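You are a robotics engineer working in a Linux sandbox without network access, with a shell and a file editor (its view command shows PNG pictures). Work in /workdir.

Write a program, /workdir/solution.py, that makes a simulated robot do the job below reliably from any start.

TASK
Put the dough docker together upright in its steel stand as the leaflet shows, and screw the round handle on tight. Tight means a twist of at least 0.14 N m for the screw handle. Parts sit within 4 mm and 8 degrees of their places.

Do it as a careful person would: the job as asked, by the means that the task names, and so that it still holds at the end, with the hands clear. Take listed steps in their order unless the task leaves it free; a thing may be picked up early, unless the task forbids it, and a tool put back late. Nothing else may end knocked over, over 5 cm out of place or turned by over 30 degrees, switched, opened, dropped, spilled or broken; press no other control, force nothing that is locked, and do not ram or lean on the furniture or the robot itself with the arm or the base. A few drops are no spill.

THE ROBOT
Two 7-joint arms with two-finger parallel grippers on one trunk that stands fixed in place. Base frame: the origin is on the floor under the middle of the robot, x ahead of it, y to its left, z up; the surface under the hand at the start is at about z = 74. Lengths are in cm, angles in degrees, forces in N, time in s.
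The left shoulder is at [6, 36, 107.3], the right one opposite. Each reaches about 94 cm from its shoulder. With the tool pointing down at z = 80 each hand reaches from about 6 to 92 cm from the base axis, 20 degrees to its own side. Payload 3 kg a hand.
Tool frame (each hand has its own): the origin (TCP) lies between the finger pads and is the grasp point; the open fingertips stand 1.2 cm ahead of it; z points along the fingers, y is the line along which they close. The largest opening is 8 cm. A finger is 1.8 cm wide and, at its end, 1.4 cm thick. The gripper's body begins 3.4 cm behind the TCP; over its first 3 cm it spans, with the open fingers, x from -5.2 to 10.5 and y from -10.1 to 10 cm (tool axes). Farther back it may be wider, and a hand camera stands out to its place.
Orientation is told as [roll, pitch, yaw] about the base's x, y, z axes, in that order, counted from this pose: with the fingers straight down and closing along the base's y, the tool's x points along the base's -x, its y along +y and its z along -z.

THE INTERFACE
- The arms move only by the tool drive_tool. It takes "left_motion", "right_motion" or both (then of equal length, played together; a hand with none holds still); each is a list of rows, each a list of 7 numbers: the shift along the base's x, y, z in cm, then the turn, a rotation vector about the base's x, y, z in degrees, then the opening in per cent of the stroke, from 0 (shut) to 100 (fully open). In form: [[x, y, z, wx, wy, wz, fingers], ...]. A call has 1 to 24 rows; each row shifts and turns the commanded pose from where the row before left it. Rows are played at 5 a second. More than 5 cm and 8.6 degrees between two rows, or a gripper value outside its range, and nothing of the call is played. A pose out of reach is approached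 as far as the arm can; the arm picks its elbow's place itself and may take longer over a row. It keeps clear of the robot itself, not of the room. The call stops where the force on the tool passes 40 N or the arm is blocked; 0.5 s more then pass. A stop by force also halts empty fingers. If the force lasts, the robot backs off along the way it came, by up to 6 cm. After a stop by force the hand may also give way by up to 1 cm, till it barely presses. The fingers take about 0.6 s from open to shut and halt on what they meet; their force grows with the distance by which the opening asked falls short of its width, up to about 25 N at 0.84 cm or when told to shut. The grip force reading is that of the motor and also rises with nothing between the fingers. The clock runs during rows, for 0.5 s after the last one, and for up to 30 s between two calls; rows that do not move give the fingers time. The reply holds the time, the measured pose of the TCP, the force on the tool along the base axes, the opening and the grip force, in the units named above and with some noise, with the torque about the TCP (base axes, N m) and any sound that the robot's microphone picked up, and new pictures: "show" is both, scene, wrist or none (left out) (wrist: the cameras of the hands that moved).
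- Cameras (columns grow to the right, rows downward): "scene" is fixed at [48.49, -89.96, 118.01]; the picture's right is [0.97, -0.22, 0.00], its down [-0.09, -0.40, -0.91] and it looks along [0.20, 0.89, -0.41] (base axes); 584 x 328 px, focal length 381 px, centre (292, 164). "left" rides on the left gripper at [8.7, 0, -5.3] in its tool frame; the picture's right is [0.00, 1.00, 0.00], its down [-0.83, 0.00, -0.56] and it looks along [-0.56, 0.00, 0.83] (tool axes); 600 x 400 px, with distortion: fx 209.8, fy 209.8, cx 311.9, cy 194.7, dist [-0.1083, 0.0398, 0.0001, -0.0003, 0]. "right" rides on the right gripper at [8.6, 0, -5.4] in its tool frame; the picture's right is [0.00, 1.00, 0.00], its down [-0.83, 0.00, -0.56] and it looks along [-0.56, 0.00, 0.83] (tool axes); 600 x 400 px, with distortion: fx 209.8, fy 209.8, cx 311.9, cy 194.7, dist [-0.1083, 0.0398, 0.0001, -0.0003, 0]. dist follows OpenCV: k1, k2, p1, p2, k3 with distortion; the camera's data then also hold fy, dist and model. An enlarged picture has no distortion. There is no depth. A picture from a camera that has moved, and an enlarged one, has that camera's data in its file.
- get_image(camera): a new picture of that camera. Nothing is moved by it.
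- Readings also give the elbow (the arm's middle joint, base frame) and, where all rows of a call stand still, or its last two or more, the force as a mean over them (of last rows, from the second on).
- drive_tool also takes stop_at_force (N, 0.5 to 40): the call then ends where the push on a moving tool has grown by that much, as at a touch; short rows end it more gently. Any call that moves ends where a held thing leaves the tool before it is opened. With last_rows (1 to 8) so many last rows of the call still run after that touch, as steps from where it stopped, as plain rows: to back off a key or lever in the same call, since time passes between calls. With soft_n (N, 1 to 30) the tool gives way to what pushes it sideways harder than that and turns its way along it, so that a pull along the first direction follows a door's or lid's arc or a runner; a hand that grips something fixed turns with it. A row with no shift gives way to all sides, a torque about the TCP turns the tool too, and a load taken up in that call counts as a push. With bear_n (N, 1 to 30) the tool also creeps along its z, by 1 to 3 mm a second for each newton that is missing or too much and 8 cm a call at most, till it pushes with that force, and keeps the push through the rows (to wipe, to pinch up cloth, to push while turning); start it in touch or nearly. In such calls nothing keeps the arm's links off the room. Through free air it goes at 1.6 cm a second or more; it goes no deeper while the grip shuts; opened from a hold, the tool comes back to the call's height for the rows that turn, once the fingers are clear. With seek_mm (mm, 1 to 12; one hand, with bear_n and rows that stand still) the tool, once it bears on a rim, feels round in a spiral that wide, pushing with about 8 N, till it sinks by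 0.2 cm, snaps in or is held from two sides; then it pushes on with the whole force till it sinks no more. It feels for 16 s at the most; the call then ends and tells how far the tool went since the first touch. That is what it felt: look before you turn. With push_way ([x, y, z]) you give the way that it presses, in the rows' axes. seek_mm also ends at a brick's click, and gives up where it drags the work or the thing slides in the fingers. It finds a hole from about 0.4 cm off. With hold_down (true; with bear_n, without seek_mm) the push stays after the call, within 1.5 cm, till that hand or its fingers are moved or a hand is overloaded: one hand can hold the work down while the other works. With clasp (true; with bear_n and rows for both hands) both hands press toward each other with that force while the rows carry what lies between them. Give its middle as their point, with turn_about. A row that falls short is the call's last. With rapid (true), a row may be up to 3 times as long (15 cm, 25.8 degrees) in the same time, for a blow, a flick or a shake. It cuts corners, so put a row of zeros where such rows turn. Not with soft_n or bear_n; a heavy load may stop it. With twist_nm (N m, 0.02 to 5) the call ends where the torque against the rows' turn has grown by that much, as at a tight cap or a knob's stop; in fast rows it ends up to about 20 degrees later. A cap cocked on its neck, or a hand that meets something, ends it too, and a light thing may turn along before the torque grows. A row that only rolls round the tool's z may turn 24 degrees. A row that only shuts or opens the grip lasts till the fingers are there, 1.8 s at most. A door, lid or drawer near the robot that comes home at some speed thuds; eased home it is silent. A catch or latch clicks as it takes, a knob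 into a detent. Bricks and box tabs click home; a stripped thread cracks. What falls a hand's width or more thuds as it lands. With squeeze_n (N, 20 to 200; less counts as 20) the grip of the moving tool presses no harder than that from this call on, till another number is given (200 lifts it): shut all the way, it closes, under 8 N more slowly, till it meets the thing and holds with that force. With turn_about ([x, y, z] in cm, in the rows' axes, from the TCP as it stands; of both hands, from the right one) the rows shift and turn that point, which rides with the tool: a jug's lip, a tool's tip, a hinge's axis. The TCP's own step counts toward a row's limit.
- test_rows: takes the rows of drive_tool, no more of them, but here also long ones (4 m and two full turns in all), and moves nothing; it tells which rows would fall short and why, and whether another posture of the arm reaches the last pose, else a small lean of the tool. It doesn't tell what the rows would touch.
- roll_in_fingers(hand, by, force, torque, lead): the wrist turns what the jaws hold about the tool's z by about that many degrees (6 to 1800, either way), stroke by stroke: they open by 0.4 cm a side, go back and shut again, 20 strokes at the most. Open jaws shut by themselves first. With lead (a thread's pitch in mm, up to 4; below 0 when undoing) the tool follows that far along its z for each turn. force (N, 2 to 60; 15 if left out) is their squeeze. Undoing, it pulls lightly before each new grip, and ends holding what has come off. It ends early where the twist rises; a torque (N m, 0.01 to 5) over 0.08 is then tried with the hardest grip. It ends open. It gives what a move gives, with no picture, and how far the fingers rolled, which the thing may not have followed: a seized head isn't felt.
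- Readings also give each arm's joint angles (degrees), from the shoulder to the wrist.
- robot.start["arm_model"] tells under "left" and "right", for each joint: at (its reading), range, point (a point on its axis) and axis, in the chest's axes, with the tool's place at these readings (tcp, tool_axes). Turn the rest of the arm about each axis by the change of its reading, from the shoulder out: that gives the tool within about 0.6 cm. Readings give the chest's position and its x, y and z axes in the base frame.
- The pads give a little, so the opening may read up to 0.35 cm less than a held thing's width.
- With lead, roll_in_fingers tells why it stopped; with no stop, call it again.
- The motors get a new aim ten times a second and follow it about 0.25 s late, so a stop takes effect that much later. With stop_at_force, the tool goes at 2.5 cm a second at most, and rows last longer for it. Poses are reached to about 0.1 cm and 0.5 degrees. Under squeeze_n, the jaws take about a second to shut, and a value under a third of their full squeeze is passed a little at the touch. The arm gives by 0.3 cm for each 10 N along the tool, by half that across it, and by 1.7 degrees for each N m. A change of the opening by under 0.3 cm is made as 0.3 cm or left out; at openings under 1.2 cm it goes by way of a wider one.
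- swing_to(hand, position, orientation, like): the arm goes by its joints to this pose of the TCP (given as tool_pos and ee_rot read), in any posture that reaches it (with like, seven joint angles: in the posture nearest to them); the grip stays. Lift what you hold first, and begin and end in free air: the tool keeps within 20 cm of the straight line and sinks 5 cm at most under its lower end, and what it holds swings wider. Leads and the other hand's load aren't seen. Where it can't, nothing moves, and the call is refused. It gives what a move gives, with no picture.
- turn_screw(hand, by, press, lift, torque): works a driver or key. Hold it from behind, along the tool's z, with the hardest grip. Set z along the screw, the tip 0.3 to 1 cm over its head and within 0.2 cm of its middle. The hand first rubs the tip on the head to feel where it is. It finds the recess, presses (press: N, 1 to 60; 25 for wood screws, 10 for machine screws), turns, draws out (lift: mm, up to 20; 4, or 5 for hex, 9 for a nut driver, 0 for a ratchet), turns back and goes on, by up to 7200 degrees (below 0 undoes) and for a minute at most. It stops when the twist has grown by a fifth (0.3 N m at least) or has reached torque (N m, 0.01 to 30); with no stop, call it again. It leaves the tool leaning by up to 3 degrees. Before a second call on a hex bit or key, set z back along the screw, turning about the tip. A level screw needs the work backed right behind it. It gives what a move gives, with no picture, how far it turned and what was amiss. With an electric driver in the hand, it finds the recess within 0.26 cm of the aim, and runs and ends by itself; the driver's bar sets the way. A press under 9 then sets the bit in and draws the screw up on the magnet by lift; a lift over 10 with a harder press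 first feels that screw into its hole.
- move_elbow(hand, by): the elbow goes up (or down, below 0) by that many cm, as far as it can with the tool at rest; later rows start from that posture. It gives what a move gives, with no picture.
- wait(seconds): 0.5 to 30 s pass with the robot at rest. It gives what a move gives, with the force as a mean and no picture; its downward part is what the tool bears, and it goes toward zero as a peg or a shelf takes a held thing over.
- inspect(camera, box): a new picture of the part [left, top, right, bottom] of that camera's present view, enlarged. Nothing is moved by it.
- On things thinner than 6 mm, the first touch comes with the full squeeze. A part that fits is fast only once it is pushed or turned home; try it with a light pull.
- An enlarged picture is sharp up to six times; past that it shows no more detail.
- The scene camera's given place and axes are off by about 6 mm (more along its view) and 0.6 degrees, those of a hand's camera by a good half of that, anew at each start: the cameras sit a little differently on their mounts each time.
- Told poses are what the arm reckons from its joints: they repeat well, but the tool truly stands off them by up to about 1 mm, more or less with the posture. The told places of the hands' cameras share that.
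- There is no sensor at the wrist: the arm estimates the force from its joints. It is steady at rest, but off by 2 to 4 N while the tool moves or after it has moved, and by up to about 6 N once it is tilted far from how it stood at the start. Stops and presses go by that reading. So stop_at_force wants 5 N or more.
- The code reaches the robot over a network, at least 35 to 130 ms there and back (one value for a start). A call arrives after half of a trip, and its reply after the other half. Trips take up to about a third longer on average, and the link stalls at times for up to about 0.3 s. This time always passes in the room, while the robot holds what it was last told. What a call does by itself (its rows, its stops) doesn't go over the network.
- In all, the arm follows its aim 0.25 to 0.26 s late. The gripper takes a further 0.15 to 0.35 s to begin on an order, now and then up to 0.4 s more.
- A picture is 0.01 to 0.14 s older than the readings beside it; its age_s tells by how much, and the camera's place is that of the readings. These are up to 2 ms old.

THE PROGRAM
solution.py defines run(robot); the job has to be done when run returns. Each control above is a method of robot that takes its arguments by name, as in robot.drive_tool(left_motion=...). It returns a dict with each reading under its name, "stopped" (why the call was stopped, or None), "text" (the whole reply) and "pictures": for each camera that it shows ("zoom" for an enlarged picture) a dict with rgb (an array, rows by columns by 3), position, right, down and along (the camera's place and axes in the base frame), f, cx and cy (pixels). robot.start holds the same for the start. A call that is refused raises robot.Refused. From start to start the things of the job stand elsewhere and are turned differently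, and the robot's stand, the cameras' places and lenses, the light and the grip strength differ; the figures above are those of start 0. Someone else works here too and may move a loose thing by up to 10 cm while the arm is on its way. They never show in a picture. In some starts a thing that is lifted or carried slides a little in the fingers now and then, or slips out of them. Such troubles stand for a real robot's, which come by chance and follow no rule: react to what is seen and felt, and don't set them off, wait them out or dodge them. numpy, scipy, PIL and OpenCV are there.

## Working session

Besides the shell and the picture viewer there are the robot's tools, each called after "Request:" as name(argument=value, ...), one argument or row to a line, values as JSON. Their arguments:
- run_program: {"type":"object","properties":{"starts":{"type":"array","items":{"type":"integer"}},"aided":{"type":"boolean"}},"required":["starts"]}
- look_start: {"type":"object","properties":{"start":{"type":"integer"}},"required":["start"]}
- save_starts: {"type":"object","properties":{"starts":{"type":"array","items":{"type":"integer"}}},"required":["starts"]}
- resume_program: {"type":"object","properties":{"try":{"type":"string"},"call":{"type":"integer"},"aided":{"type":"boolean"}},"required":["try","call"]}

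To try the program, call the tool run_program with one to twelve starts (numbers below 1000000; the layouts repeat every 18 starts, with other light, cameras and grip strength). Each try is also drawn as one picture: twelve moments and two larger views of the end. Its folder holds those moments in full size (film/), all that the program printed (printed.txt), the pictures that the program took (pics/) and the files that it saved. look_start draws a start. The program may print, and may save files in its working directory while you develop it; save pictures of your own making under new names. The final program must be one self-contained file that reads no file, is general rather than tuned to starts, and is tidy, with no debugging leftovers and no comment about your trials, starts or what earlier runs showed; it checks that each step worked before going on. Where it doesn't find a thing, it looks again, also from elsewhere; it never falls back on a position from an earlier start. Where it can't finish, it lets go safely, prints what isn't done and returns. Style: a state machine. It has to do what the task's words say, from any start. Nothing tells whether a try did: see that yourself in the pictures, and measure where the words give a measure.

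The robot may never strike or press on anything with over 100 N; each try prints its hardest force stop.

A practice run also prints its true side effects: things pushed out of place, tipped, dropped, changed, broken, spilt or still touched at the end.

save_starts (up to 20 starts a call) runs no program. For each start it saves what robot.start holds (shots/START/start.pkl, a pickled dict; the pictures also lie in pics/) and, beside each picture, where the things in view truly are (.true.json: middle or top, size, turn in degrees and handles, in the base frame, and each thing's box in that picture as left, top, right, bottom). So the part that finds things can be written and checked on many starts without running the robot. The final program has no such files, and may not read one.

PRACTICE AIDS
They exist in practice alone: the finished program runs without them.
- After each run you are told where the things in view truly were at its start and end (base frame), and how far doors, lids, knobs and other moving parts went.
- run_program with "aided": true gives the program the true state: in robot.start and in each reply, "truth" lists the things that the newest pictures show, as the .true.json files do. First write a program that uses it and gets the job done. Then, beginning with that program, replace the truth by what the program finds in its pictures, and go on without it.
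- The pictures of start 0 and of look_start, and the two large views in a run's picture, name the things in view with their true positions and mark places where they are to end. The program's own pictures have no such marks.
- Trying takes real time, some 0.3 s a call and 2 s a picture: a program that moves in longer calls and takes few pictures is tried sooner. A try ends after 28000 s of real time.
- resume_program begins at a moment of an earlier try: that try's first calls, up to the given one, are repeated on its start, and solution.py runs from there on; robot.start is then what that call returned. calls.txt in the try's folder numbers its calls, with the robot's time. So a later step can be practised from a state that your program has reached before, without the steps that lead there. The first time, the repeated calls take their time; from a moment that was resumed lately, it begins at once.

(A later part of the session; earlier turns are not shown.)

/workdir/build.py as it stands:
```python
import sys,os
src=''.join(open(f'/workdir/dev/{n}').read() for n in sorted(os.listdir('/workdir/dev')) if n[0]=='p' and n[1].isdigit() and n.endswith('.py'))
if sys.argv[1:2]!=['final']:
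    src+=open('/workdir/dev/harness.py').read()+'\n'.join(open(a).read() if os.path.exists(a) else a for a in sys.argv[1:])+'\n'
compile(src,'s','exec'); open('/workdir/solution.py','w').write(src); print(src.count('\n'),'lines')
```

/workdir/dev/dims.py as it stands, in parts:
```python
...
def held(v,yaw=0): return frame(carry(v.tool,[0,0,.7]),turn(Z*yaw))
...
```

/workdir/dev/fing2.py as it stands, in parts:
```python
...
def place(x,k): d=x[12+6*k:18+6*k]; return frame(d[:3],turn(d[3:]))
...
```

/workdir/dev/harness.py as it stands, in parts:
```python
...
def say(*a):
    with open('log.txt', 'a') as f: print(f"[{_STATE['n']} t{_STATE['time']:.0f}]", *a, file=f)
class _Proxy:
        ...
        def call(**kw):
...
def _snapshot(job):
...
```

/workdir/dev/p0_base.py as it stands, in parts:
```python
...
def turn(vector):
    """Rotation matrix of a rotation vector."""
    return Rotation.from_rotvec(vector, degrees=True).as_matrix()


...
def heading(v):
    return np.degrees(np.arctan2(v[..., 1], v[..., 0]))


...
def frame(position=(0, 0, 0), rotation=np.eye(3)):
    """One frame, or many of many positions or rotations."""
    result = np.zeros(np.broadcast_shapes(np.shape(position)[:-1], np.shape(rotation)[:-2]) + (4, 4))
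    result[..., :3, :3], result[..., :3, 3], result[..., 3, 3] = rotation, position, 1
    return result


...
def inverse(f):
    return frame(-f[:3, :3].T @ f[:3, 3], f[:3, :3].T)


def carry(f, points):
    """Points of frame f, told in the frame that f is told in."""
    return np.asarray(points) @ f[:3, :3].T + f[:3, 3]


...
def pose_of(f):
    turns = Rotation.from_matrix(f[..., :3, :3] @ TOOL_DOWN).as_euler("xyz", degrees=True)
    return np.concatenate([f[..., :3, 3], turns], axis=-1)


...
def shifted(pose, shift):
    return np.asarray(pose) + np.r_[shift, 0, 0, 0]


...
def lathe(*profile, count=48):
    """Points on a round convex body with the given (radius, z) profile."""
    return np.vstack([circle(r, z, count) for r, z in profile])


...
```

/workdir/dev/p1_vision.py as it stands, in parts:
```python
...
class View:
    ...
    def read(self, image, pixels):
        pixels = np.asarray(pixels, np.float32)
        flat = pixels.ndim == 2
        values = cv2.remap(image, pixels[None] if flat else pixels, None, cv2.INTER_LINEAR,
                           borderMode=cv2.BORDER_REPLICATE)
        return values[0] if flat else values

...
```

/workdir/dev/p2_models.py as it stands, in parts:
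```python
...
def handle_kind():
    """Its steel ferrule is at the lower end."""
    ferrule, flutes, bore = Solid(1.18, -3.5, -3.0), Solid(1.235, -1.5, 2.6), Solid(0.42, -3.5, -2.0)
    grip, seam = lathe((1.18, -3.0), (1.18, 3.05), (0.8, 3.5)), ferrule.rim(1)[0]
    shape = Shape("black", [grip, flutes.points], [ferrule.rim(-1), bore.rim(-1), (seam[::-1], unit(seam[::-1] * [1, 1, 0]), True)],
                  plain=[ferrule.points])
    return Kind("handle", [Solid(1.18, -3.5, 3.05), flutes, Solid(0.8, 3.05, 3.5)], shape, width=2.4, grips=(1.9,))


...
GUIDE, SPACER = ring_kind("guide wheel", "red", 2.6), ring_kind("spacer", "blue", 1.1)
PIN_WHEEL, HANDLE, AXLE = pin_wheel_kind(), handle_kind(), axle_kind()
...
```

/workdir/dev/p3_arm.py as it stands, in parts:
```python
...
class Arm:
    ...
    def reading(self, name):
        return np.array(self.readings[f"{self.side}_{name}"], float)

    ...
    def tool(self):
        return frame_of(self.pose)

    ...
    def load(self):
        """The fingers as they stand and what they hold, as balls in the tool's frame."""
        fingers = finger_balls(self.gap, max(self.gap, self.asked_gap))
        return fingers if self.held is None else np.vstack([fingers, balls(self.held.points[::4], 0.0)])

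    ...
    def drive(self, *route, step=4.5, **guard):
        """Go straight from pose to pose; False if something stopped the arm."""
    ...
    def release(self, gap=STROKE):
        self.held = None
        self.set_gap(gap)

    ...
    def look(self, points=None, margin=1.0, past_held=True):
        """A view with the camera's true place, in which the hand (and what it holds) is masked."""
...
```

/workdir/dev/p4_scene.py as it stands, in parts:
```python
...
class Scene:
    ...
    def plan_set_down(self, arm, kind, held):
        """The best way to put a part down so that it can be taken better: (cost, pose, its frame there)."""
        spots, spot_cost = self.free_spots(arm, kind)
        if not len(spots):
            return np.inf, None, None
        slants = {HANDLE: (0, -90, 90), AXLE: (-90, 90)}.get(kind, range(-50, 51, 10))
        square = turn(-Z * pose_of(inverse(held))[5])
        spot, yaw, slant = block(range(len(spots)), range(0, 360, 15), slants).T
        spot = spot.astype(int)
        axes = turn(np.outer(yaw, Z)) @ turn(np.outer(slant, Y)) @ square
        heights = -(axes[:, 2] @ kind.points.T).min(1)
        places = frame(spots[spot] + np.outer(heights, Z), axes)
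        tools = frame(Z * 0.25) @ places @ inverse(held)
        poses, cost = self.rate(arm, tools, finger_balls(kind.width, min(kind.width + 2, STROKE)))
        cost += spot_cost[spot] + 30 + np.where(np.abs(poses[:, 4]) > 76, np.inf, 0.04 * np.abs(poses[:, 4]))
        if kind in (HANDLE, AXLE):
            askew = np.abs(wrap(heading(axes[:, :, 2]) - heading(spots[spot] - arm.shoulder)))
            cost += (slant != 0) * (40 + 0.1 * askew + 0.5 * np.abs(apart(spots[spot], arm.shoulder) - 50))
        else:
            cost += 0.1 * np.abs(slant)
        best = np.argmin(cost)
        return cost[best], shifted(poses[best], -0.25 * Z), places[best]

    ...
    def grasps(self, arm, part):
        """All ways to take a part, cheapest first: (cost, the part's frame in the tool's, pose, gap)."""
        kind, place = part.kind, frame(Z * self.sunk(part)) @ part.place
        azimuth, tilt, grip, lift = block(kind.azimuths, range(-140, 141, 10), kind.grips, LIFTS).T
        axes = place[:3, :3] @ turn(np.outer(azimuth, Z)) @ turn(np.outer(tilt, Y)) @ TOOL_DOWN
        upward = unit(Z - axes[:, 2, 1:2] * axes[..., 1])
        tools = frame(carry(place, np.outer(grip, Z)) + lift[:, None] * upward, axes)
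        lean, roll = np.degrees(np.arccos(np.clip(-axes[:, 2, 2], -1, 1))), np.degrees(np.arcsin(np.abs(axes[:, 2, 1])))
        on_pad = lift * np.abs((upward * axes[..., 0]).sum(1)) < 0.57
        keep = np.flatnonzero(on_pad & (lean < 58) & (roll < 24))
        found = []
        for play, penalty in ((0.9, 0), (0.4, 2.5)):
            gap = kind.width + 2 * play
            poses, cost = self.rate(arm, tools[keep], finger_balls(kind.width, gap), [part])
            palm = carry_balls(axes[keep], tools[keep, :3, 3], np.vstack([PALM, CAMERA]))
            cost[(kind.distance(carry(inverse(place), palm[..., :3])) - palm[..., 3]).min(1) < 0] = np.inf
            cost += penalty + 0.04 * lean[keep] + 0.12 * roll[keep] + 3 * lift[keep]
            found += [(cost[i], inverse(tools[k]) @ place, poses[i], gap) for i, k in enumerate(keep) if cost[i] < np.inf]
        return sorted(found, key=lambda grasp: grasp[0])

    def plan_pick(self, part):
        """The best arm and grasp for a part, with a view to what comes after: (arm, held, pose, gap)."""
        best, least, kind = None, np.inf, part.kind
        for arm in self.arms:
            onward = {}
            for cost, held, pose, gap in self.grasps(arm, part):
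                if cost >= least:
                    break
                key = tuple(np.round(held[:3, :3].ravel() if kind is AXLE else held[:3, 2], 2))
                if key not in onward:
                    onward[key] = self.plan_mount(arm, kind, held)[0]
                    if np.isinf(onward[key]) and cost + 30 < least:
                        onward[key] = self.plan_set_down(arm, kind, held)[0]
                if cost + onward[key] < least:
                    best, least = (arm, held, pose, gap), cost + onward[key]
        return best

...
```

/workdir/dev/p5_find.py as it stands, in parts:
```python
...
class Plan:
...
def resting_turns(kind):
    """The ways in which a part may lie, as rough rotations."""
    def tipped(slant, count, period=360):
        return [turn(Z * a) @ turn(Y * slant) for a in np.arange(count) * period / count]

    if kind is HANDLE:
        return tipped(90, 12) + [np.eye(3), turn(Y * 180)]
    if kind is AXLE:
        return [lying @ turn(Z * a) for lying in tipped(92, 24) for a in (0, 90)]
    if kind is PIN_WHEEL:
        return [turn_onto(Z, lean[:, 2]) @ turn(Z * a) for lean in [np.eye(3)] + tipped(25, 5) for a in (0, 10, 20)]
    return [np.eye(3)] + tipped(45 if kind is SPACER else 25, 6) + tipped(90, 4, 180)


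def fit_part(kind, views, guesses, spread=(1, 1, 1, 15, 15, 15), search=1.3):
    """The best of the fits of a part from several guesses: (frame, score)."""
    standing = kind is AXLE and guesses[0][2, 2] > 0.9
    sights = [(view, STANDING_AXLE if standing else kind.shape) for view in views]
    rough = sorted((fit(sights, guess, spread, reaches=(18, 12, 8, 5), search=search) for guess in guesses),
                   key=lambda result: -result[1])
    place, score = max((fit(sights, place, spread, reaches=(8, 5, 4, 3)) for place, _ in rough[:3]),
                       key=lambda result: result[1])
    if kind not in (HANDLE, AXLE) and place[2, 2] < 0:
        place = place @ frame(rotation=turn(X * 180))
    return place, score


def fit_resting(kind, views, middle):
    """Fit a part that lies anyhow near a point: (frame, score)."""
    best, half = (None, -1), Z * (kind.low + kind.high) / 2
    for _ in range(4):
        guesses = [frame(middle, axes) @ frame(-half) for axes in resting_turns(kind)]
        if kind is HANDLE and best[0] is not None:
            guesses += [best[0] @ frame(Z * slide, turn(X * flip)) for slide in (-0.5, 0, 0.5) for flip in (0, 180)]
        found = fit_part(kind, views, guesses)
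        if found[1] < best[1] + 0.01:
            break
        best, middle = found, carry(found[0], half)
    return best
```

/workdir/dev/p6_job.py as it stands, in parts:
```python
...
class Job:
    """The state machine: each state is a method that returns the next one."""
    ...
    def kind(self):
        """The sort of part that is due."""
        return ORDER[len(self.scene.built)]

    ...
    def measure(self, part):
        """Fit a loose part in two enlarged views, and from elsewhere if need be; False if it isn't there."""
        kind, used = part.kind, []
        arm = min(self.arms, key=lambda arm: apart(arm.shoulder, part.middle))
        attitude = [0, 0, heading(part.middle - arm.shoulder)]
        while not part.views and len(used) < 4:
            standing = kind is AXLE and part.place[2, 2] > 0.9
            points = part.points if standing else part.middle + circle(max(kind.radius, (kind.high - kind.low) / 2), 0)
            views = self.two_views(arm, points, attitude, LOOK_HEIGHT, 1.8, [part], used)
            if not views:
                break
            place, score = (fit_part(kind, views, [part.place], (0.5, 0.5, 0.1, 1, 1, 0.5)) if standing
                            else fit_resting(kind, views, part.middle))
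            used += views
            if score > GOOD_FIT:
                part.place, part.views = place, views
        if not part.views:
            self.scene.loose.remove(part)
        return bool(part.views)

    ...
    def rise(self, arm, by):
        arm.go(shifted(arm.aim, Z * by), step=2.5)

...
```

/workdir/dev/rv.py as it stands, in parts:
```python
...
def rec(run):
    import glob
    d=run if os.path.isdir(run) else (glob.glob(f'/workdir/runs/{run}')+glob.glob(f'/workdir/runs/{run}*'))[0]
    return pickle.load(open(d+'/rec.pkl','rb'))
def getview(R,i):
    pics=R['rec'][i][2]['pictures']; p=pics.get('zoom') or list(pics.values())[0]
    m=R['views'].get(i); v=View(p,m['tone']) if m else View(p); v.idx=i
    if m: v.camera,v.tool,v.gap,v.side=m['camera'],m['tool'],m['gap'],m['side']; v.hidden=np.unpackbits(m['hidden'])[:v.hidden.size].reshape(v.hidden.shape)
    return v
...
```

```bash
cd /workdir; cut -c1-220 runs/009_start4/log.txt | grep -v STATE | head -70
```

```text
[216 t254]   inhand#0 pin wheel [4] [-0.05  0.03  0.78] moved [-0.05  0.03  0.14] [0.11 0.16 0.25] scores [0.6  0.6  0.17 0.2 ] gap 5.26
[216 t254]   mouth#1 [1, 3] [64.47 -3.52 94.63] axis [-0.01  0.    1.  ] tilt 0.4 yaw -4.8 score 0.71
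[225 t265]   fit#2 pin wheel [13] [64.41 -3.56 89.11] axis [-0.01 -0.    1.  ] tilt 0.6 yaw -0.1 score 0.62 (0.1s)
[229 t268]   fit#3 spacer [15, 17] [ 58.51 -22.76  75.74] axis [-0.02  0.    1.  ] tilt 1.0 yaw -3.4 score 0.94 (0.2s)
[229 t268]   plan spacer right [ 58.51 -22.75  76.71  -0.44   9.13  11.57] held [-0.16  0.    0.99] tau 10 gap 4.0 sunk -0.03 (0.4s)
[231 t271]   fit#4 spacer [15, 17, 19] [ 58.49 -22.79  75.7 ] axis [-0.01 -0.    1.  ] tilt 0.7 yaw -3.7 score 0.95 (0.0s)
[240 t281]   inhand#5 spacer [28] [-0.25  0.    1.08] moved [-0.08  0.    0.1 ] [-0.51  0.27  0.93] scores [0.85 0.86 0.31 0.23] gap 2.1
[240 t281]   mouth#6 [25, 27] [64.43 -3.48 94.63] axis [0. 0. 1.] tilt 0.2 yaw -0.0 score 0.63
[246 t289]   fit#7 spacer [34] [64.51 -3.43 90.15] axis [-0.01 -0.01  1.  ] tilt 0.7 yaw 1.1 score 0.73 (0.0s)
[251 t295]   fit#8 pin wheel [37, 39] [48.18 26.96 74.78] axis [-0. -0.  1.] tilt 0.3 yaw -0.7 score 0.82 (0.5s)
[251 t295]   plan pin wheel left [ 48.18  26.96  75.56   0.15  19.77 -15.61] held [-0.29  0.    0.8 ] tau 20 gap 7.2 sunk -0.08 (0.2s)
[253 t299]   fit#9 pin wheel [37, 39, 41] [48.23 27.   74.72] axis [-0. -0.  1.] tilt 0.3 yaw -0.6 score 0.83 (0.1s)
[262 t310]   inhand#10 pin wheel [50] [-0.4  -0.05  0.79] moved [-0.11 -0.05  0.05] [ 0.66  0.8  -0.18] scores [0.83 0.82 0.82 0.27] gap 5.22
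[262 t310]   mouth#11 [47, 49] [64.41 -3.47 94.66] axis [ 0.01 -0.    1.  ] tilt 0.4 yaw -0.0 score 0.69
[269 t318]   fit#12 pin wheel [57] [64.45 -3.49 91.46] axis [0. 0. 1.] tilt 0.2 yaw 0.0 score 0.70 (0.1s)
[274 t325]   fit#13 guide wheel [60, 62] [ 45.55 -31.62  74.45] axis [-0.01 -0.    1.  ] tilt 0.4 yaw 4.3 score 0.95 (0.2s)
[274 t325]   plan guide wheel right [ 45.55 -31.62  75.64   0.01  19.6    4.27] held [-0.38  0.    1.06] tau 20 gap 7.0 sunk 0.06 (0.3s)
[276 t328]   fit#14 guide wheel [60, 62, 64] [ 45.55 -31.63  74.46] axis [-0.01 -0.    1.  ] tilt 0.4 yaw 4.3 score 0.95 (0.0s)
[285 t339]   inhand#15 guide wheel [73] [-0.28 -0.03  1.27] moved [ 0.07 -0.03  0.22] [-0.06 -1.09  0.74] scores [0.9  0.9  0.42 0.3 ] gap 4.94
[285 t339]   mouth#16 [70, 72] [64.52 -3.57 94.63] axis [0. 0. 1.] tilt 0.3 yaw -0.0 score 0.52
[291 t346]   fit#17 guide wheel [79] [64.52 -3.55 92.51] axis [-0.02  0.    1.  ] tilt 0.9 yaw 0.3 score 0.86 (0.0s)
[295 t350]   fit#18 handle [81, 83] [ 60.32 -33.42  76.06] axis [ 0.8   0.59 -0.04] tilt 92.3 yaw -57.5 score 0.46 (0.3s)
[295 t350]   fit#19 handle [81, 83] [ 59.94 -33.42  76.49] axis [ 0.79  0.62 -0.01] tilt 90.4 yaw -52.4 score 0.68 (0.3s)
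[295 t350]   fit#20 handle [81, 83] [ 59.94 -33.42  76.49] axis [ 0.79  0.62 -0.01] tilt 90.4 yaw -52.4 score 0.69 (0.3s)
[295 t350]   plan handle right [ 61.42 -32.22  76.93  -3.59  10.39  37.61] held [1.78 0.   0.82] tau 80 gap 4.2 sunk -0.05 (0.6s)
[297 t354]   fit#21 handle [81, 83, 85] [ 59.94 -33.41  76.5 ] axis [ 0.79  0.62 -0.01] tilt 90.6 yaw -52.8 score 0.70 (0.0s)
[303 t364]   inhand#22 handle [91] [1.9  0.01 0.9 ] moved [0.05 0.01 0.13] [ 0.01  0.18 -0.16] scores [0.68 0.68 0.5  0.25] gap 2.29
[313 t377]   fit#23 handle [99, 101] [48.41  2.27 74.99] axis [-0.84 -0.49  0.23] tilt 76.8 yaw -94.7 score 0.19 (0.2s)
[313 t377]   fit#24 handle [99, 101] [48.54  2.11 75.25] axis [-0.78 -0.56  0.29] tilt 73.4 yaw -65.8 score 0.35 (0.3s)
[313 t377]   fit#25 handle [99, 101] [48.54  2.   75.13] axis [-0.74 -0.63  0.23] tilt 76.7 yaw -52.6 score 0.42 (0.3s)
[313 t377]   fit#26 handle [99, 101] [48.58  1.89 74.89] axis [-0.73 -0.66  0.17] tilt 80.2 yaw -47.2 score 0.49 (0.3s)
[313 t377]   plan handle left [  47.16    0.67   76.06    6.3    39.97 -133.17] held [0.9  0.   1.84] tau 40 gap 4.2 sunk 0.35 (1.2s)
[315 t383]   fit#27 handle [99, 101, 103] [48.56  2.08 75.21] axis [-0.72 -0.68  0.13] tilt 82.6 yaw -46.3 score 0.52 (0.0s)
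[321 t393]   inhand#28 handle [109] [ 0.91 -0.02  1.85] moved [ 0.01 -0.02  0.03] [-0.29  0.38 -0.71] scores [0.43 0.52 0.51 0.48] gap 2.3
[330 t404]   fit#29 handle [116, 118] [75.81 42.34 77.6 ] axis [ 0.01  0.   -1.  ] tilt 179.5 yaw -155.9 score 0.47 (0.2s)
[330 t404]   plan handle None sunk -0.25 (0.1s)
[330 t404] SETBACK no handle is in sight and within reach
[349 t426]   views [122, 124, 126, 128, 131, 133, 135, 137] tones [ 0.26 -0.44  4.78  0.24 -0.41  4.72]
[349 t426]   fixtures stand [64.66 -3.42] -0.0 0.74; leaflet [80.12  1.52] 1.5 0.91; axle board [ 63.59 -27.52] -0.0 0.80; pin wheel board [62.73 21.8 ] 9.4 0.74; axle [64.52 -3.57] -0.0 0.00; guide wheel [64.47 -3.49] -
[349 t426]   loose pin wheel [95.2 21.2]; pin wheel [ 94.4 -18.8]; handle [75.81 42.34]
[349 t426]   plan handle None sunk -0.25 (0.1s)
[349 t426] SETBACK no handle is in sight and within reach
```

```bash
cd /workdir; python3 dev/rv.py 009 4 0.62 l21 f22 f26 l27 f28 f29; python3 - <<'E'
import pickle
R=pickle.load(open('/workdir/runs/009_start4/rec.pkl','rb'))
for i in list(range(86,99))+list(range(106,116)):
    n,k,r=R['rec'][i]; h='left' if 'left_motion' in k else 'right'
    if n=='drive_tool': print(i,h,r[h+'_tool_pos'],r[h+'_ee_rot'],r[h+'_finger_gap'],r[h+'_force'],r['stopped'],r[h+'_joint angles'])
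E
```

```text
86 right [61.35, -32.03, 79.5] [-5.6, 10.6, 37.0] 4.15 [-1.4, 0.3, 0.6] None [28.7, 32.7, -22.2, 120.6, 3.1, 35.6, -31.1]
87 right [61.42, -32.12, 76.91] [-5.6, 10.6, 37.0] 4.15 [-0.5, -0.6, 0.9] None [27.4, 36.2, -20.7, 119.5, 4.1, 33.2, -31.5]
88 right [61.42, -32.13, 76.9] [-5.6, 10.6, 37.0] 2.29 [-0.4, -0.7, 0.9] None [27.4, 36.2, -20.8, 119.5, 4.1, 33.2, -31.4]
89 right [61.41, -32.16, 81.42] [-5.6, 10.6, 37.0] 2.29 [1.0, 0.1, -1.7] None [28.8, 30.1, -22.6, 120.9, 1.8, 37.6, -30.7]
90 right [49.41, 3.4, 78.14] [0.9, 10.2, 44.8] 2.29 [-0.2, -0.3, 0.2] None [51.2, 37.5, -9.3, 109.5, 9.0, 44.0, -8.5]
92 right [49.48, 3.5, 76.55] [0.9, 10.2, 44.8] 2.29 [0.3, 0.2, 1.1] None [50.8, 39.5, -8.8, 108.6, 9.2, 42.7, -8.6]
93 right [49.42, 3.37, 76.56] [1.1, 9.7, 44.8] 2.29 [0.4, 1.0, 0.7] None [50.6, 39.2, -8.7, 109.3, 9.5, 42.0, -9.0]
94 right [49.46, 3.4, 75.73] [1.1, 9.7, 44.9] 2.28 [0.1, -0.3, 1.8] None [50.4, 40.3, -8.4, 108.9, 9.6, 41.3, -9.0]
95 right [49.45, 3.38, 75.64] [1.1, 9.8, 44.8] 4.38 [-0.4, 0.1, 1.1] None [50.4, 40.5, -8.4, 108.8, 9.6, 41.3, -9.0]
96 right [49.36, 3.38, 81.7] [1.1, 9.7, 44.9] 4.38 [0.6, -0.2, -0.3] None [50.9, 32.9, -9.2, 110.9, 7.9, 46.6, -7.9]
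97 right [41.96, -36.03, 101.96] [0.2, -0.1, -0.2] 4.38 [1.2, 1.5, 0.1] None [26.3, -33.2, -26.5, 155.9, -17.0, 55.6, 13.7]
98 left [50.87, 16.55, 98.99] [0.0, 0.0, -39.1] 8.0 [-0.2, 1.4, -0.6] None [28.3, -3.8, -4.9, 136.0, -0.4, 47.8, -15.3]
106 left [47.12, 0.84, 75.93] [6.8, 42.4, -131.7] 2.3 [0.7, 1.4, 1.0] None [48.1, 36.2, 1.5, 120.1, -69.0, 47.7, -25.6]
107 left [47.16, 0.8, 80.41] [6.8, 42.4, -131.7] 2.3 [0.3, 2.2, -1.8] None [47.3, 29.7, 2.7, 122.9, -66.1, 49.6, -29.9]
108 left [75.72, 42.36, 81.9] [-0.1, -40.2, -59.7] 2.3 [0.8, 1.8, -0.9] None [-31.8, 46.7, 24.8, 98.0, 40.1, 33.8, -108.6]
110 left [75.72, 42.35, 80.24] [0.4, -40.6, -60.5] 2.3 [1.3, 0.6, -1.0] None [-32.0, 49.0, 25.2, 97.1, 40.2, 32.9, -110.5]
111 left [75.76, 42.46, 80.36] [0.4, -40.5, -61.0] 2.3 [0.6, -0.3, -1.4] None [-32.0, 49.0, 25.0, 96.8, 39.8, 33.5, -110.5]
112 left [75.77, 42.44, 79.44] [0.4, -40.6, -61.0] 2.3 [-0.7, 1.0, -0.4] None [-32.0, 50.2, 25.1, 96.2, 39.8, 33.0, -111.0]
113 left [75.76, 42.44, 79.45] [0.9, -40.2, -61.3] 4.4 [0.7, 1.4, -0.1] None [-31.8, 50.0, 25.0, 96.4, 39.7, 32.5, -111.0]
114 left [75.74, 42.46, 85.47] [0.9, -40.2, -61.3] 4.4 [2.1, 2.3, -0.3] None [-32.5, 42.7, 25.2, 99.3, 39.1, 36.1, -107.2]
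115 left [69.26, 53.59, 99.0] [-0.1, 0.1, 4.7] 4.4 [2.0, 0.3, 0.2] None [-3.7, 23.7, -13.5, 98.9, 6.4, 58.3, -14.8]
```

View /tmp/m.png

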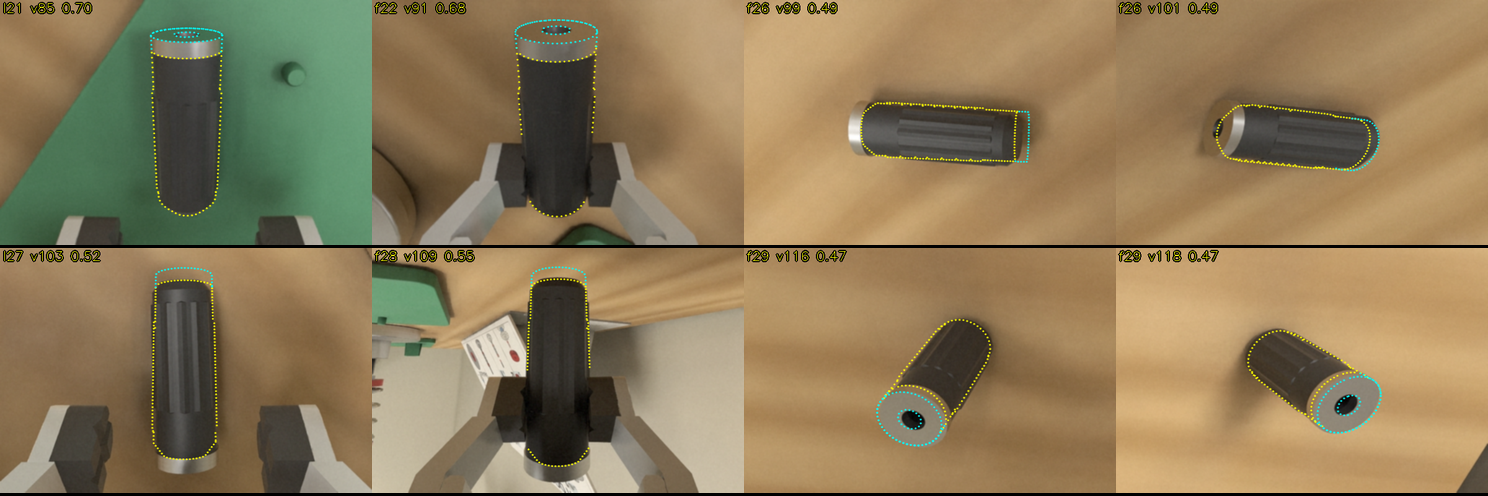

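```bash
cd /workdir
python3 - <<'E'
s=open('dev/p5_find.py').read()
s=s.replace("return tipped(90, 12) + [np.eye(3), turn(Y * 180)]","return tipped(90, 36) + [np.eye(3)]")
a=s.index("def fit_resting")
s=s[:a]+'''def fit_resting(kind, views, middle):
    """Fit a part that lies anyhow near a point: (frame, score)."""
    best, half = (None, -1), Z * (kind.low + kind.high) / 2
    spread = (1, 1, 1, 4, 4, 8) if kind in (HANDLE, AXLE) else (1, 1, 1, 15, 15, 15)
    for _ in range(4):
        guesses = [frame(middle, axes) @ frame(-half) for axes in resting_turns(kind)]
        found = fit_part(kind, views, guesses, spread, search=1.3)
        if kind is HANDLE:
            found = fit_part(kind, views, either_way(found[0]), spread)
        if found[1] < best[1] + 0.01:
            break
        best, middle = found, carry(found[0], half)
    return best


def either_way(place):
    """Guesses for the handle, whose two ends look much alike."""
    return [place @ frame(Z * slide, turn(X * flip)) for slide in (0, -0.5, 0.5) for flip in (0, 180)]


'''
s=s.replace("def fit_part(kind, views, guesses, spread=(1, 1, 1, 15, 15, 15), search=1.3):","def fit_part(kind, views, guesses, spread, search=0.0):")
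open('dev/p5_find.py','w').write(s)
s=open('dev/p6_job.py').read()
s=s.replace("fit_part(kind, views, [part.place], (0.5, 0.5, 0.1, 1, 1, 0.5)) if standing","fit_part(kind, views, [part.place], (0.5, 0.5, 0.1, 1, 1, 0.5), 1.3) if standing")
open('dev/p6_job.py','w').write(s)
s=open('dev/p4_scene.py').read()
s=s.replace("square = turn(-Z * pose_of(inverse(held))[5])","square = turn(Z * (90 - heading(held[1, :3])))")
s=s.replace('''        tools = frame(Z * 0.25) @ places @ inverse(held)
        poses, cost''','''        tools = frame(Z * 0.25) @ places @ inverse(held)
        lean = np.degrees(np.arccos(np.clip(-tools[:, 2, 2], -1, 1)))
        spot, slant, axes, places, tools, lean = (a[lean < 76] for a in (spot, slant, axes, places, tools, lean))
        if not len(tools):
            return np.inf, None, None
        poses, cost''')
s=s.replace("cost += spot_cost[spot] + 30 + np.where(np.abs(poses[:, 4]) > 76, np.inf, 0.04 * np.abs(poses[:, 4]))","cost += 30 + spot_cost[spot] + 0.04 * lean")
s=s.replace('''        axes = place[:3, :3] @ turn(np.outer(azimuth, Z))''','''        if kind in (GUIDE, SPACER, HANDLE) and place[2, 2] < 0.99:
            azimuth += heading(place[2, :3])
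        axes = place[:3, :3] @ turn(np.outer(azimuth, Z))''')
s=s.replace("key = tuple(np.round(held[:3, :3].ravel() if kind is AXLE else held[:3, 2], 2))","key = (*np.round(held[:3, :3 if kind is AXLE else 0].ravel(), 2), *np.round(held[:3, 2], 2), *np.round(held[:3, 3] / 1.5))")
open('dev/p4_scene.py','w').write(s)
s=open('dev/p2_models.py').read()
s=s.replace("grips=(1.9,)","grips=(1.9, 0.0)")
open('dev/p2_models.py','w').write(s)
E
cat > dev/t2.py <<'E'
exec(open('/workdir/dev/rv.py').read())
for run,idx,mid in(('007',(89,91),(73.2,-9.6,75.6)),('009',(81,83),(60,-33.6,75.6)),('009',(99,101),(48,2.2,75.2))):
    R=rec(run); V=[getview(R,i) for i in idx]
    for off in((0,0,0),(.6,.6,0),(-.7,.3,0)):
        t=time.time(); p,s=fit_resting(HANDLE,V,np.add(mid,off)); print(p[:3,3],p[:3,2],round(s,2),'flipped',np.array([fit_part(HANDLE,V,[g],(1,1,1,4,4,8))[1] for g in either_way(p)[1::2]]),round(time.time()-t,1))
E
python3 dev/t2.py; head -3 runs/009_start4/calls.txt; tail -2 runs/009_start4/calls.txt; ls runs/009_start4 | tr '\n' ' '
```

```text
[72.402 -9.047 76.516] [ 0.861 -0.508 -0.008] 0.71 flipped [0.495 0.473 0.52 ] 1.2
[72.4   -9.048 76.523] [ 0.861 -0.508 -0.008] 0.72 flipped [0.484 0.473 0.496] 2.2
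[72.4   -9.047 76.521] [ 0.861 -0.508 -0.009] 0.7 flipped [0.499 0.466 0.497] 1.2
[ 59.944 -33.412  76.513] [ 0.785  0.619 -0.007] 0.7 flipped [0.542 0.48  0.516] 1.8
[ 59.944 -33.425  76.485] [ 0.786  0.619 -0.007] 0.69 flipped [0.521 0.49  0.47 ] 1.8
[ 59.943 -33.416  76.501] [ 0.785  0.619 -0.007] 0.68 flipped [0.528 0.504 0.475] 1.1
[48.276  1.798 75.243] [ 0.704  0.71  -0.008] 0.68 flipped [0.475 0.451 0.448] 1.0
[48.285  1.79  75.233] [ 0.704  0.71  -0.008] 0.67 flipped [0.486 0.457 0.452] 1.2
[48.283  1.795 75.23 ] [ 0.703  0.711 -0.008] 0.68 flipped [0.489 0.434 0.459] 1.2
1 2.0 s drive_tool
2 3.4 s drive_tool
3 5.2 s drive_tool
348 426.2 s drive_tool
349 426.3 s get_image
calls.txt ck_0211.pkl ck_0225.pkl ck_0235.pkl ck_0246.pkl ck_0257.pkl ck_0269.pkl ck_0280.pkl ck_0291.pkl ck_0301.pkl ck_0308.pkl ck_0319.pkl ck_0326.pkl ck_0330.pkl ck_0349.pkl film film.png log.txt pics printed.txt rec.pkl solution.py 
```

```bash
cd /workdir
cat > dev/s_screw.py <<'E'
RESUME='/workdir/runs/009_start4/ck_0291.pkl'
STOP_AT=lambda j,n: j.setbacks>1
def _screw(j):
    _pk.dump(('screw',_snapshot(j),{}),open(f"ck_{_STATE['n']:04d}.pkl",'wb'))
    arm=j.arm; tip=j.scene.built[0].place[2,3]
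    def tell(t):
        say(t,'ferrule under tip',round(tip-carry(arm.tool@arm.held.place,Z*-3.5)[2],2),arm.pose,'F',arm.reading('force'),'T',arm.reading('ft_torque'),'gap',arm.gap,'q7',arm.reading('joint angles')[6])
    tell('start')
    arm.drive(shifted(arm.aim,-Z*1.6),step=.2,stop_at_force=6); tell('touch')
    arm.look(carry(arm.tool,arm.held.points),1)
    for k in range(2):
        arm.call('drive_tool',**{arm.side+'_motion':[[0,0,0,0,0,-15,0]]*4},bear_n=5); tell('turned 60')
    for k in range(3):
        r=arm.call('roll_in_fingers',hand=arm.side,by=900,force=20,torque=0.22,lead=1.25); tell('rolled'); say(r['text'][-600:])
        arm.look(carry(j.scene.built[0].place,lathe((2,-2),(2,5))),1)
        if 'twist' in str(r['stopped']) or 'tight' in r['text'] or 'rose' in r['text']: break
    arm.aim=arm.pose; arm.release(); j.rise(arm,6)
    arm.call('inspect',camera='scene',box=[200,60,440,195])
Job.screw=_screw
E
python3 build.py dev/s_screw.py
```

```text
1550 lines
```

Request:
resume_program(
  try="009_start4",
  call=291,
  aided=true,
)

```text
start 4: the program ran to its end; ended at 607 s after 72 calls; force stops 0; side effects: none; picture: runs/010_start4/film.png
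truly, at the start (base frame, cm): docker axle middle [70.5, -22.0, 85.0], turned -90.0 degrees; guide wheel middle [66.5, -37.2, 75.7], turned -178.0 degrees; pin wheel middle [57.5, 16.1, 75.9], turned -81.0 degrees; spacer middle [65.4, -21.0, 75.7], turned 59.0 degrees; pin wheel middle [48.3, 27.0, 74.7], turned 89.0 degrees; spacer middle [58.5, -22.8, 75.7], turned 105.0 degrees; pin wheel middle [74.0, 16.4, 75.9], turned 159.0 degrees; spacer middle [74.0, -35.5, 75.7], turned -21.0 degrees; pin wheel middle [63.1, 30.4, 75.9], turned -37.0 degrees; guide wheel middle [45.5, -31.7, 74.5], turned 164.0 degrees; screw handle middle [59.8, -33.3, 76.4], turned 36.0 degrees; pin wheel board middle [62.6, 22.0, 75.0], turned -81.0 degrees; docker stand middle [64.5, -3.5, 76.6], turned -90.0 degrees; axle board middle [63.5, -27.5, 76.1], turned -90.0 degrees; docker leaflet middle [90.0, 1.8, 87.3], turned -88.0 degrees
truly, at the end (base frame, cm): docker axle middle [64.5, -3.5, 84.8], turned -92.0 degrees; guide wheel middle [64.5, -3.5, 83.1], turned -149.0 degrees; pin wheel middle [64.5, -3.5, 89.0], turned -122.0 degrees; spacer middle [64.5, -3.5, 85.5], turned 87.0 degrees; pin wheel middle [48.9, 20.3, 74.7], turned 85.0 degrees; spacer middle [64.5, -3.5, 90.2], turned 123.0 degrees; pin wheel middle [64.5, -3.5, 84.3], turned 119.0 degrees; spacer middle [64.5, -3.5, 87.9], turned 30.0 degrees; pin wheel middle [64.5, -3.5, 86.7], turned -93.0 degrees; guide wheel middle [64.5, -3.5, 91.2], turned 145.0 degrees; screw handle middle [64.5, -3.5, 96.8], turned 103.0 degrees; docker stand middle [64.5, -3.5, 76.6], turned -90.0 degrees; docker leaflet middle [90.0, 1.8, 87.3], turned -88.0 degrees; axle board middle [63.5, -27.5, 76.1], turned -90.0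 degrees; pin wheel board middle [62.6, 22.0, 75.0], turned -81.0 degrees
```

```bash
cd /workdir; cut -c1-420 runs/010_start4/log.txt | grep -v -e STATE -e '^left_' -e '^right_' -e '^chest'| head -70
```

```text
[296 t350]   fit#0 handle [2, 4] [ 60.3  -33.28  76.21] axis [0.78 0.62 0.01] tilt 89.5 yaw 117.3 score 0.54 (0.6s)
[296 t350]   fit#1 handle [2, 4] [ 59.93 -33.39  76.48] axis [ 0.79  0.62 -0.01] tilt 90.4 yaw 158.6 score 0.66 (0.1s)
[296 t350]   fit#2 handle [2, 4] [ 59.93 -33.39  76.48] axis [ 0.79  0.62 -0.01] tilt 90.4 yaw -59.3 score 0.68 (0.5s)
[296 t350]   fit#3 handle [2, 4] [ 59.94 -33.4   76.47] axis [ 0.79  0.62 -0.01] tilt 90.4 yaw 136.8 score 0.66 (0.1s)
[296 t350]   plan handle right [ 61.42 -32.21  76.73   0.    10.43  38.2 ] held [1.82 0.   0.62] tau 80 gap 4.2 sunk -0.05 (1.5s)
[298 t355]   fit#4 handle [2, 4, 6] [ 59.89 -33.45  76.49] axis [ 0.79  0.62 -0.01] tilt 90.5 yaw -57.3 score 0.68 (0.0s)
[304 t365]   inhand#5 handle [12] [1.86 0.01 0.71] moved [0.02 0.01 0.09] [ 0.05  0.45 -0.21] scores [0.68 0.68 0.52 0.27] gap 2.29
[314 t381]   fit#6 handle [20, 22] [48.44  1.72 75.25] axis [ 0.7   0.71 -0.01] tilt 90.5 yaw -149.0 score 0.68 (0.5s)
[314 t381]   plan handle left [  49.78    3.07   75.54    0.    -20.51 -134.68] held [-1.68  0.    0.93] tau 70 gap 4.2 sunk 0.00 (3.6s)
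[316 t390]   fit#7 handle [20, 22, 24] [48.56  1.76 75.27] axis [ 0.71  0.71 -0.01] tilt 90.8 yaw -173.4 score 0.67 (0.0s)
[324 t406]   inhand#8 handle [32] [-1.8   0.02  1.16] moved [-0.1   0.01  0.15] [ 0.05 -0.3  -0.02] scores [0.78 0.75 0.31 0.66] gap 2.29
[334 t419]   fit#9 handle [40, 42] [75.84 41.89 77.67] axis [0. 0. 1.] tilt 0.2 yaw 9.6 score 0.67 (0.4s)
[334 t419]   fit#10 handle [40, 42] [75.87 41.9  77.63] axis [0. 0. 1.] tilt 0.4 yaw 4.3 score 0.64 (0.4s)
[334 t419]   fit#11 handle [40, 42] [75.83 41.88 77.69] axis [0. 0. 1.] tilt 0.2 yaw 9.9 score 0.66 (0.0s)
[334 t419]   plan handle left [75.84 41.89 79.7  -0.11  0.2   3.08] held [-0.   0.   2.2] tau 0 gap 4.2 sunk -0.18 (1.0s)
[336 t423]   fit#12 handle [40, 42, 44] [75.96 41.98 77.5 ] axis [0. 0. 1.] tilt 0.1 yaw 8.5 score 0.57 (0.0s)
[345 t434]   inhand#13 handle [53] [-0.07 -0.03  2.21] moved [-0.08 -0.03  0.03] [-0.01  3.14 -0.18] scores [0.86 0.86 0.47 0.39] gap 2.32
[345 t434]   mouth#14 [50, 52] [64.43 -3.56 94.67] axis [-0. -0.  1.] tilt 0.2 yaw -0.0 score 0.61
[350 t439] start ferrule under tip -0.4 [ 64.29  -3.42 100.77   0.1   -2.9  -30.  ] F [-0.4  1.9 -1.9] T [-0.23 -0.06  0.07] gap 2.32 q7 -1.2
[351 t441]     drive_tool left {'stop_at_force': 6} pos [64.26, -3.42, 99.76] [0.1, -2.8, -30.0] F [-1.3, 1.9, 1.0] T [-0.11, -0.03, 0.17] gap 2.32 | stopped in row 8 (left hand): the force on the tool changed by as much as was asked; the commanded pose now lies on the row's line, as far along as the tool got ["stopped in row 8 (left hand): the force on the tool changed by as much as was asked; the commanded pose now
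[351 t441] touch ferrule under tip 0.61 [ 64.26  -3.42  99.76   0.1   -2.8  -30.  ] F [-1.3  1.9  1. ] T [-0.11 -0.03  0.17] gap 2.32 q7 -1.2
[353 t443]     drive_tool left {'bear_n': 5} pos [64.32, -3.34, 99.73] [0.5, -2.8, -90.4] F [1.3, 3.6, 5.2] T [-0.14, 0.03, 0.1] gap 2.32 | None []
[353 t443] turned 60 ferrule under tip 0.64 [ 64.32  -3.34  99.73   0.5   -2.8  -90.4 ] F [1.3 3.6 5.2] T [-0.14  0.03  0.1 ] gap 2.32 q7 -59.6
[354 t444]     drive_tool left {'bear_n': 5} pos [64.31, -3.46, 99.71] [0.3, -2.2, -150.4] F [0.8, 2.2, 4.0] T [-0.12, -0.23, 0.05] gap 2.32 | None []
[354 t444] turned 60 ferrule under tip 0.67 [  64.31   -3.46   99.71    0.3    -2.2  -150.4 ] F [0.8 2.2 4. ] T [-0.12 -0.23  0.05] gap 2.32 q7 -116.0
[355 t510]     roll_in_fingers left {'hand': 'left', 'by': 900, 'force': 20, 'torque': 0.22, 'lead': 1.25} pos [64.51, -3.23, 99.54] [-0.4, -2.9, -150.1] F [-0.3, 2.0, -0.9] T [-0.12, 0.09, 0.03] gap 3.65 | None ['fingers rolled: 900.0', 'strokes: 6']
[355 t510] rolled ferrule under tip 0.83 [  64.51   -3.23   99.54   -0.4    -2.9  -150.1 ] F [-0.3  2.  -0.9] T [-0.12  0.09  0.03] gap 3.65 q7 -109.9
[355 t510] eft_finger_gap: 3.65
fingers rolled: 900.0
strokes: 6
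[357 t576]     roll_in_fingers left {'hand': 'left', 'by': 900, 'force': 20, 'torque': 0.22, 'lead': 1.25} pos [64.57, -3.21, 99.42] [-0.4, -3.1, -150.7] F [-1.5, 1.0, 0.5] T [-0.13, -0.19, 0.0] gap 3.72 | None ['fingers rolled: 900.0', 'strokes: 7']
[357 t576] rolled ferrule under tip 0.95 [  64.57   -3.21   99.42   -0.4    -3.1  -150.7 ] F [-1.5  1.   0.5] T [-0.13 -0.19  0.  ] gap 3.72 q7 -109.3
[357 t576] ]
fingers rolled: 900.0
strokes: 7
[359 t604]     roll_in_fingers left {'hand': 'left', 'by': 900, 'force': 20, 'torque': 0.22, 'lead': 1.25} pos [64.66, -3.18, 99.55] [0.2, -3.2, -160.0] F [0.3, 2.7, -0.4] T [-0.24, 0.1, 0.06] gap 3.74 | the twist at the wrist rose to the torque asked for ['fingers rolled: 228.0', 'strokes: 4', 'stopped: the twist at the wrist rose to the torque asked for']
[359 t604] rolled ferrule under tip 0.82 [  64.66   -3.18   99.55    0.2    -3.2  -160.  ] F [ 0.3  2.7 -0.4] T [-0.24  0.1   0.06] gap 3.74 q7 -118.1
[359 t604] s: [10.5, 36.5, 30.1, 81.8, -15.7, 68.0, -118.1]
fingers rolled: 228.0
strokes: 4
stopped: the twist at the wrist rose to the torque asked for
```

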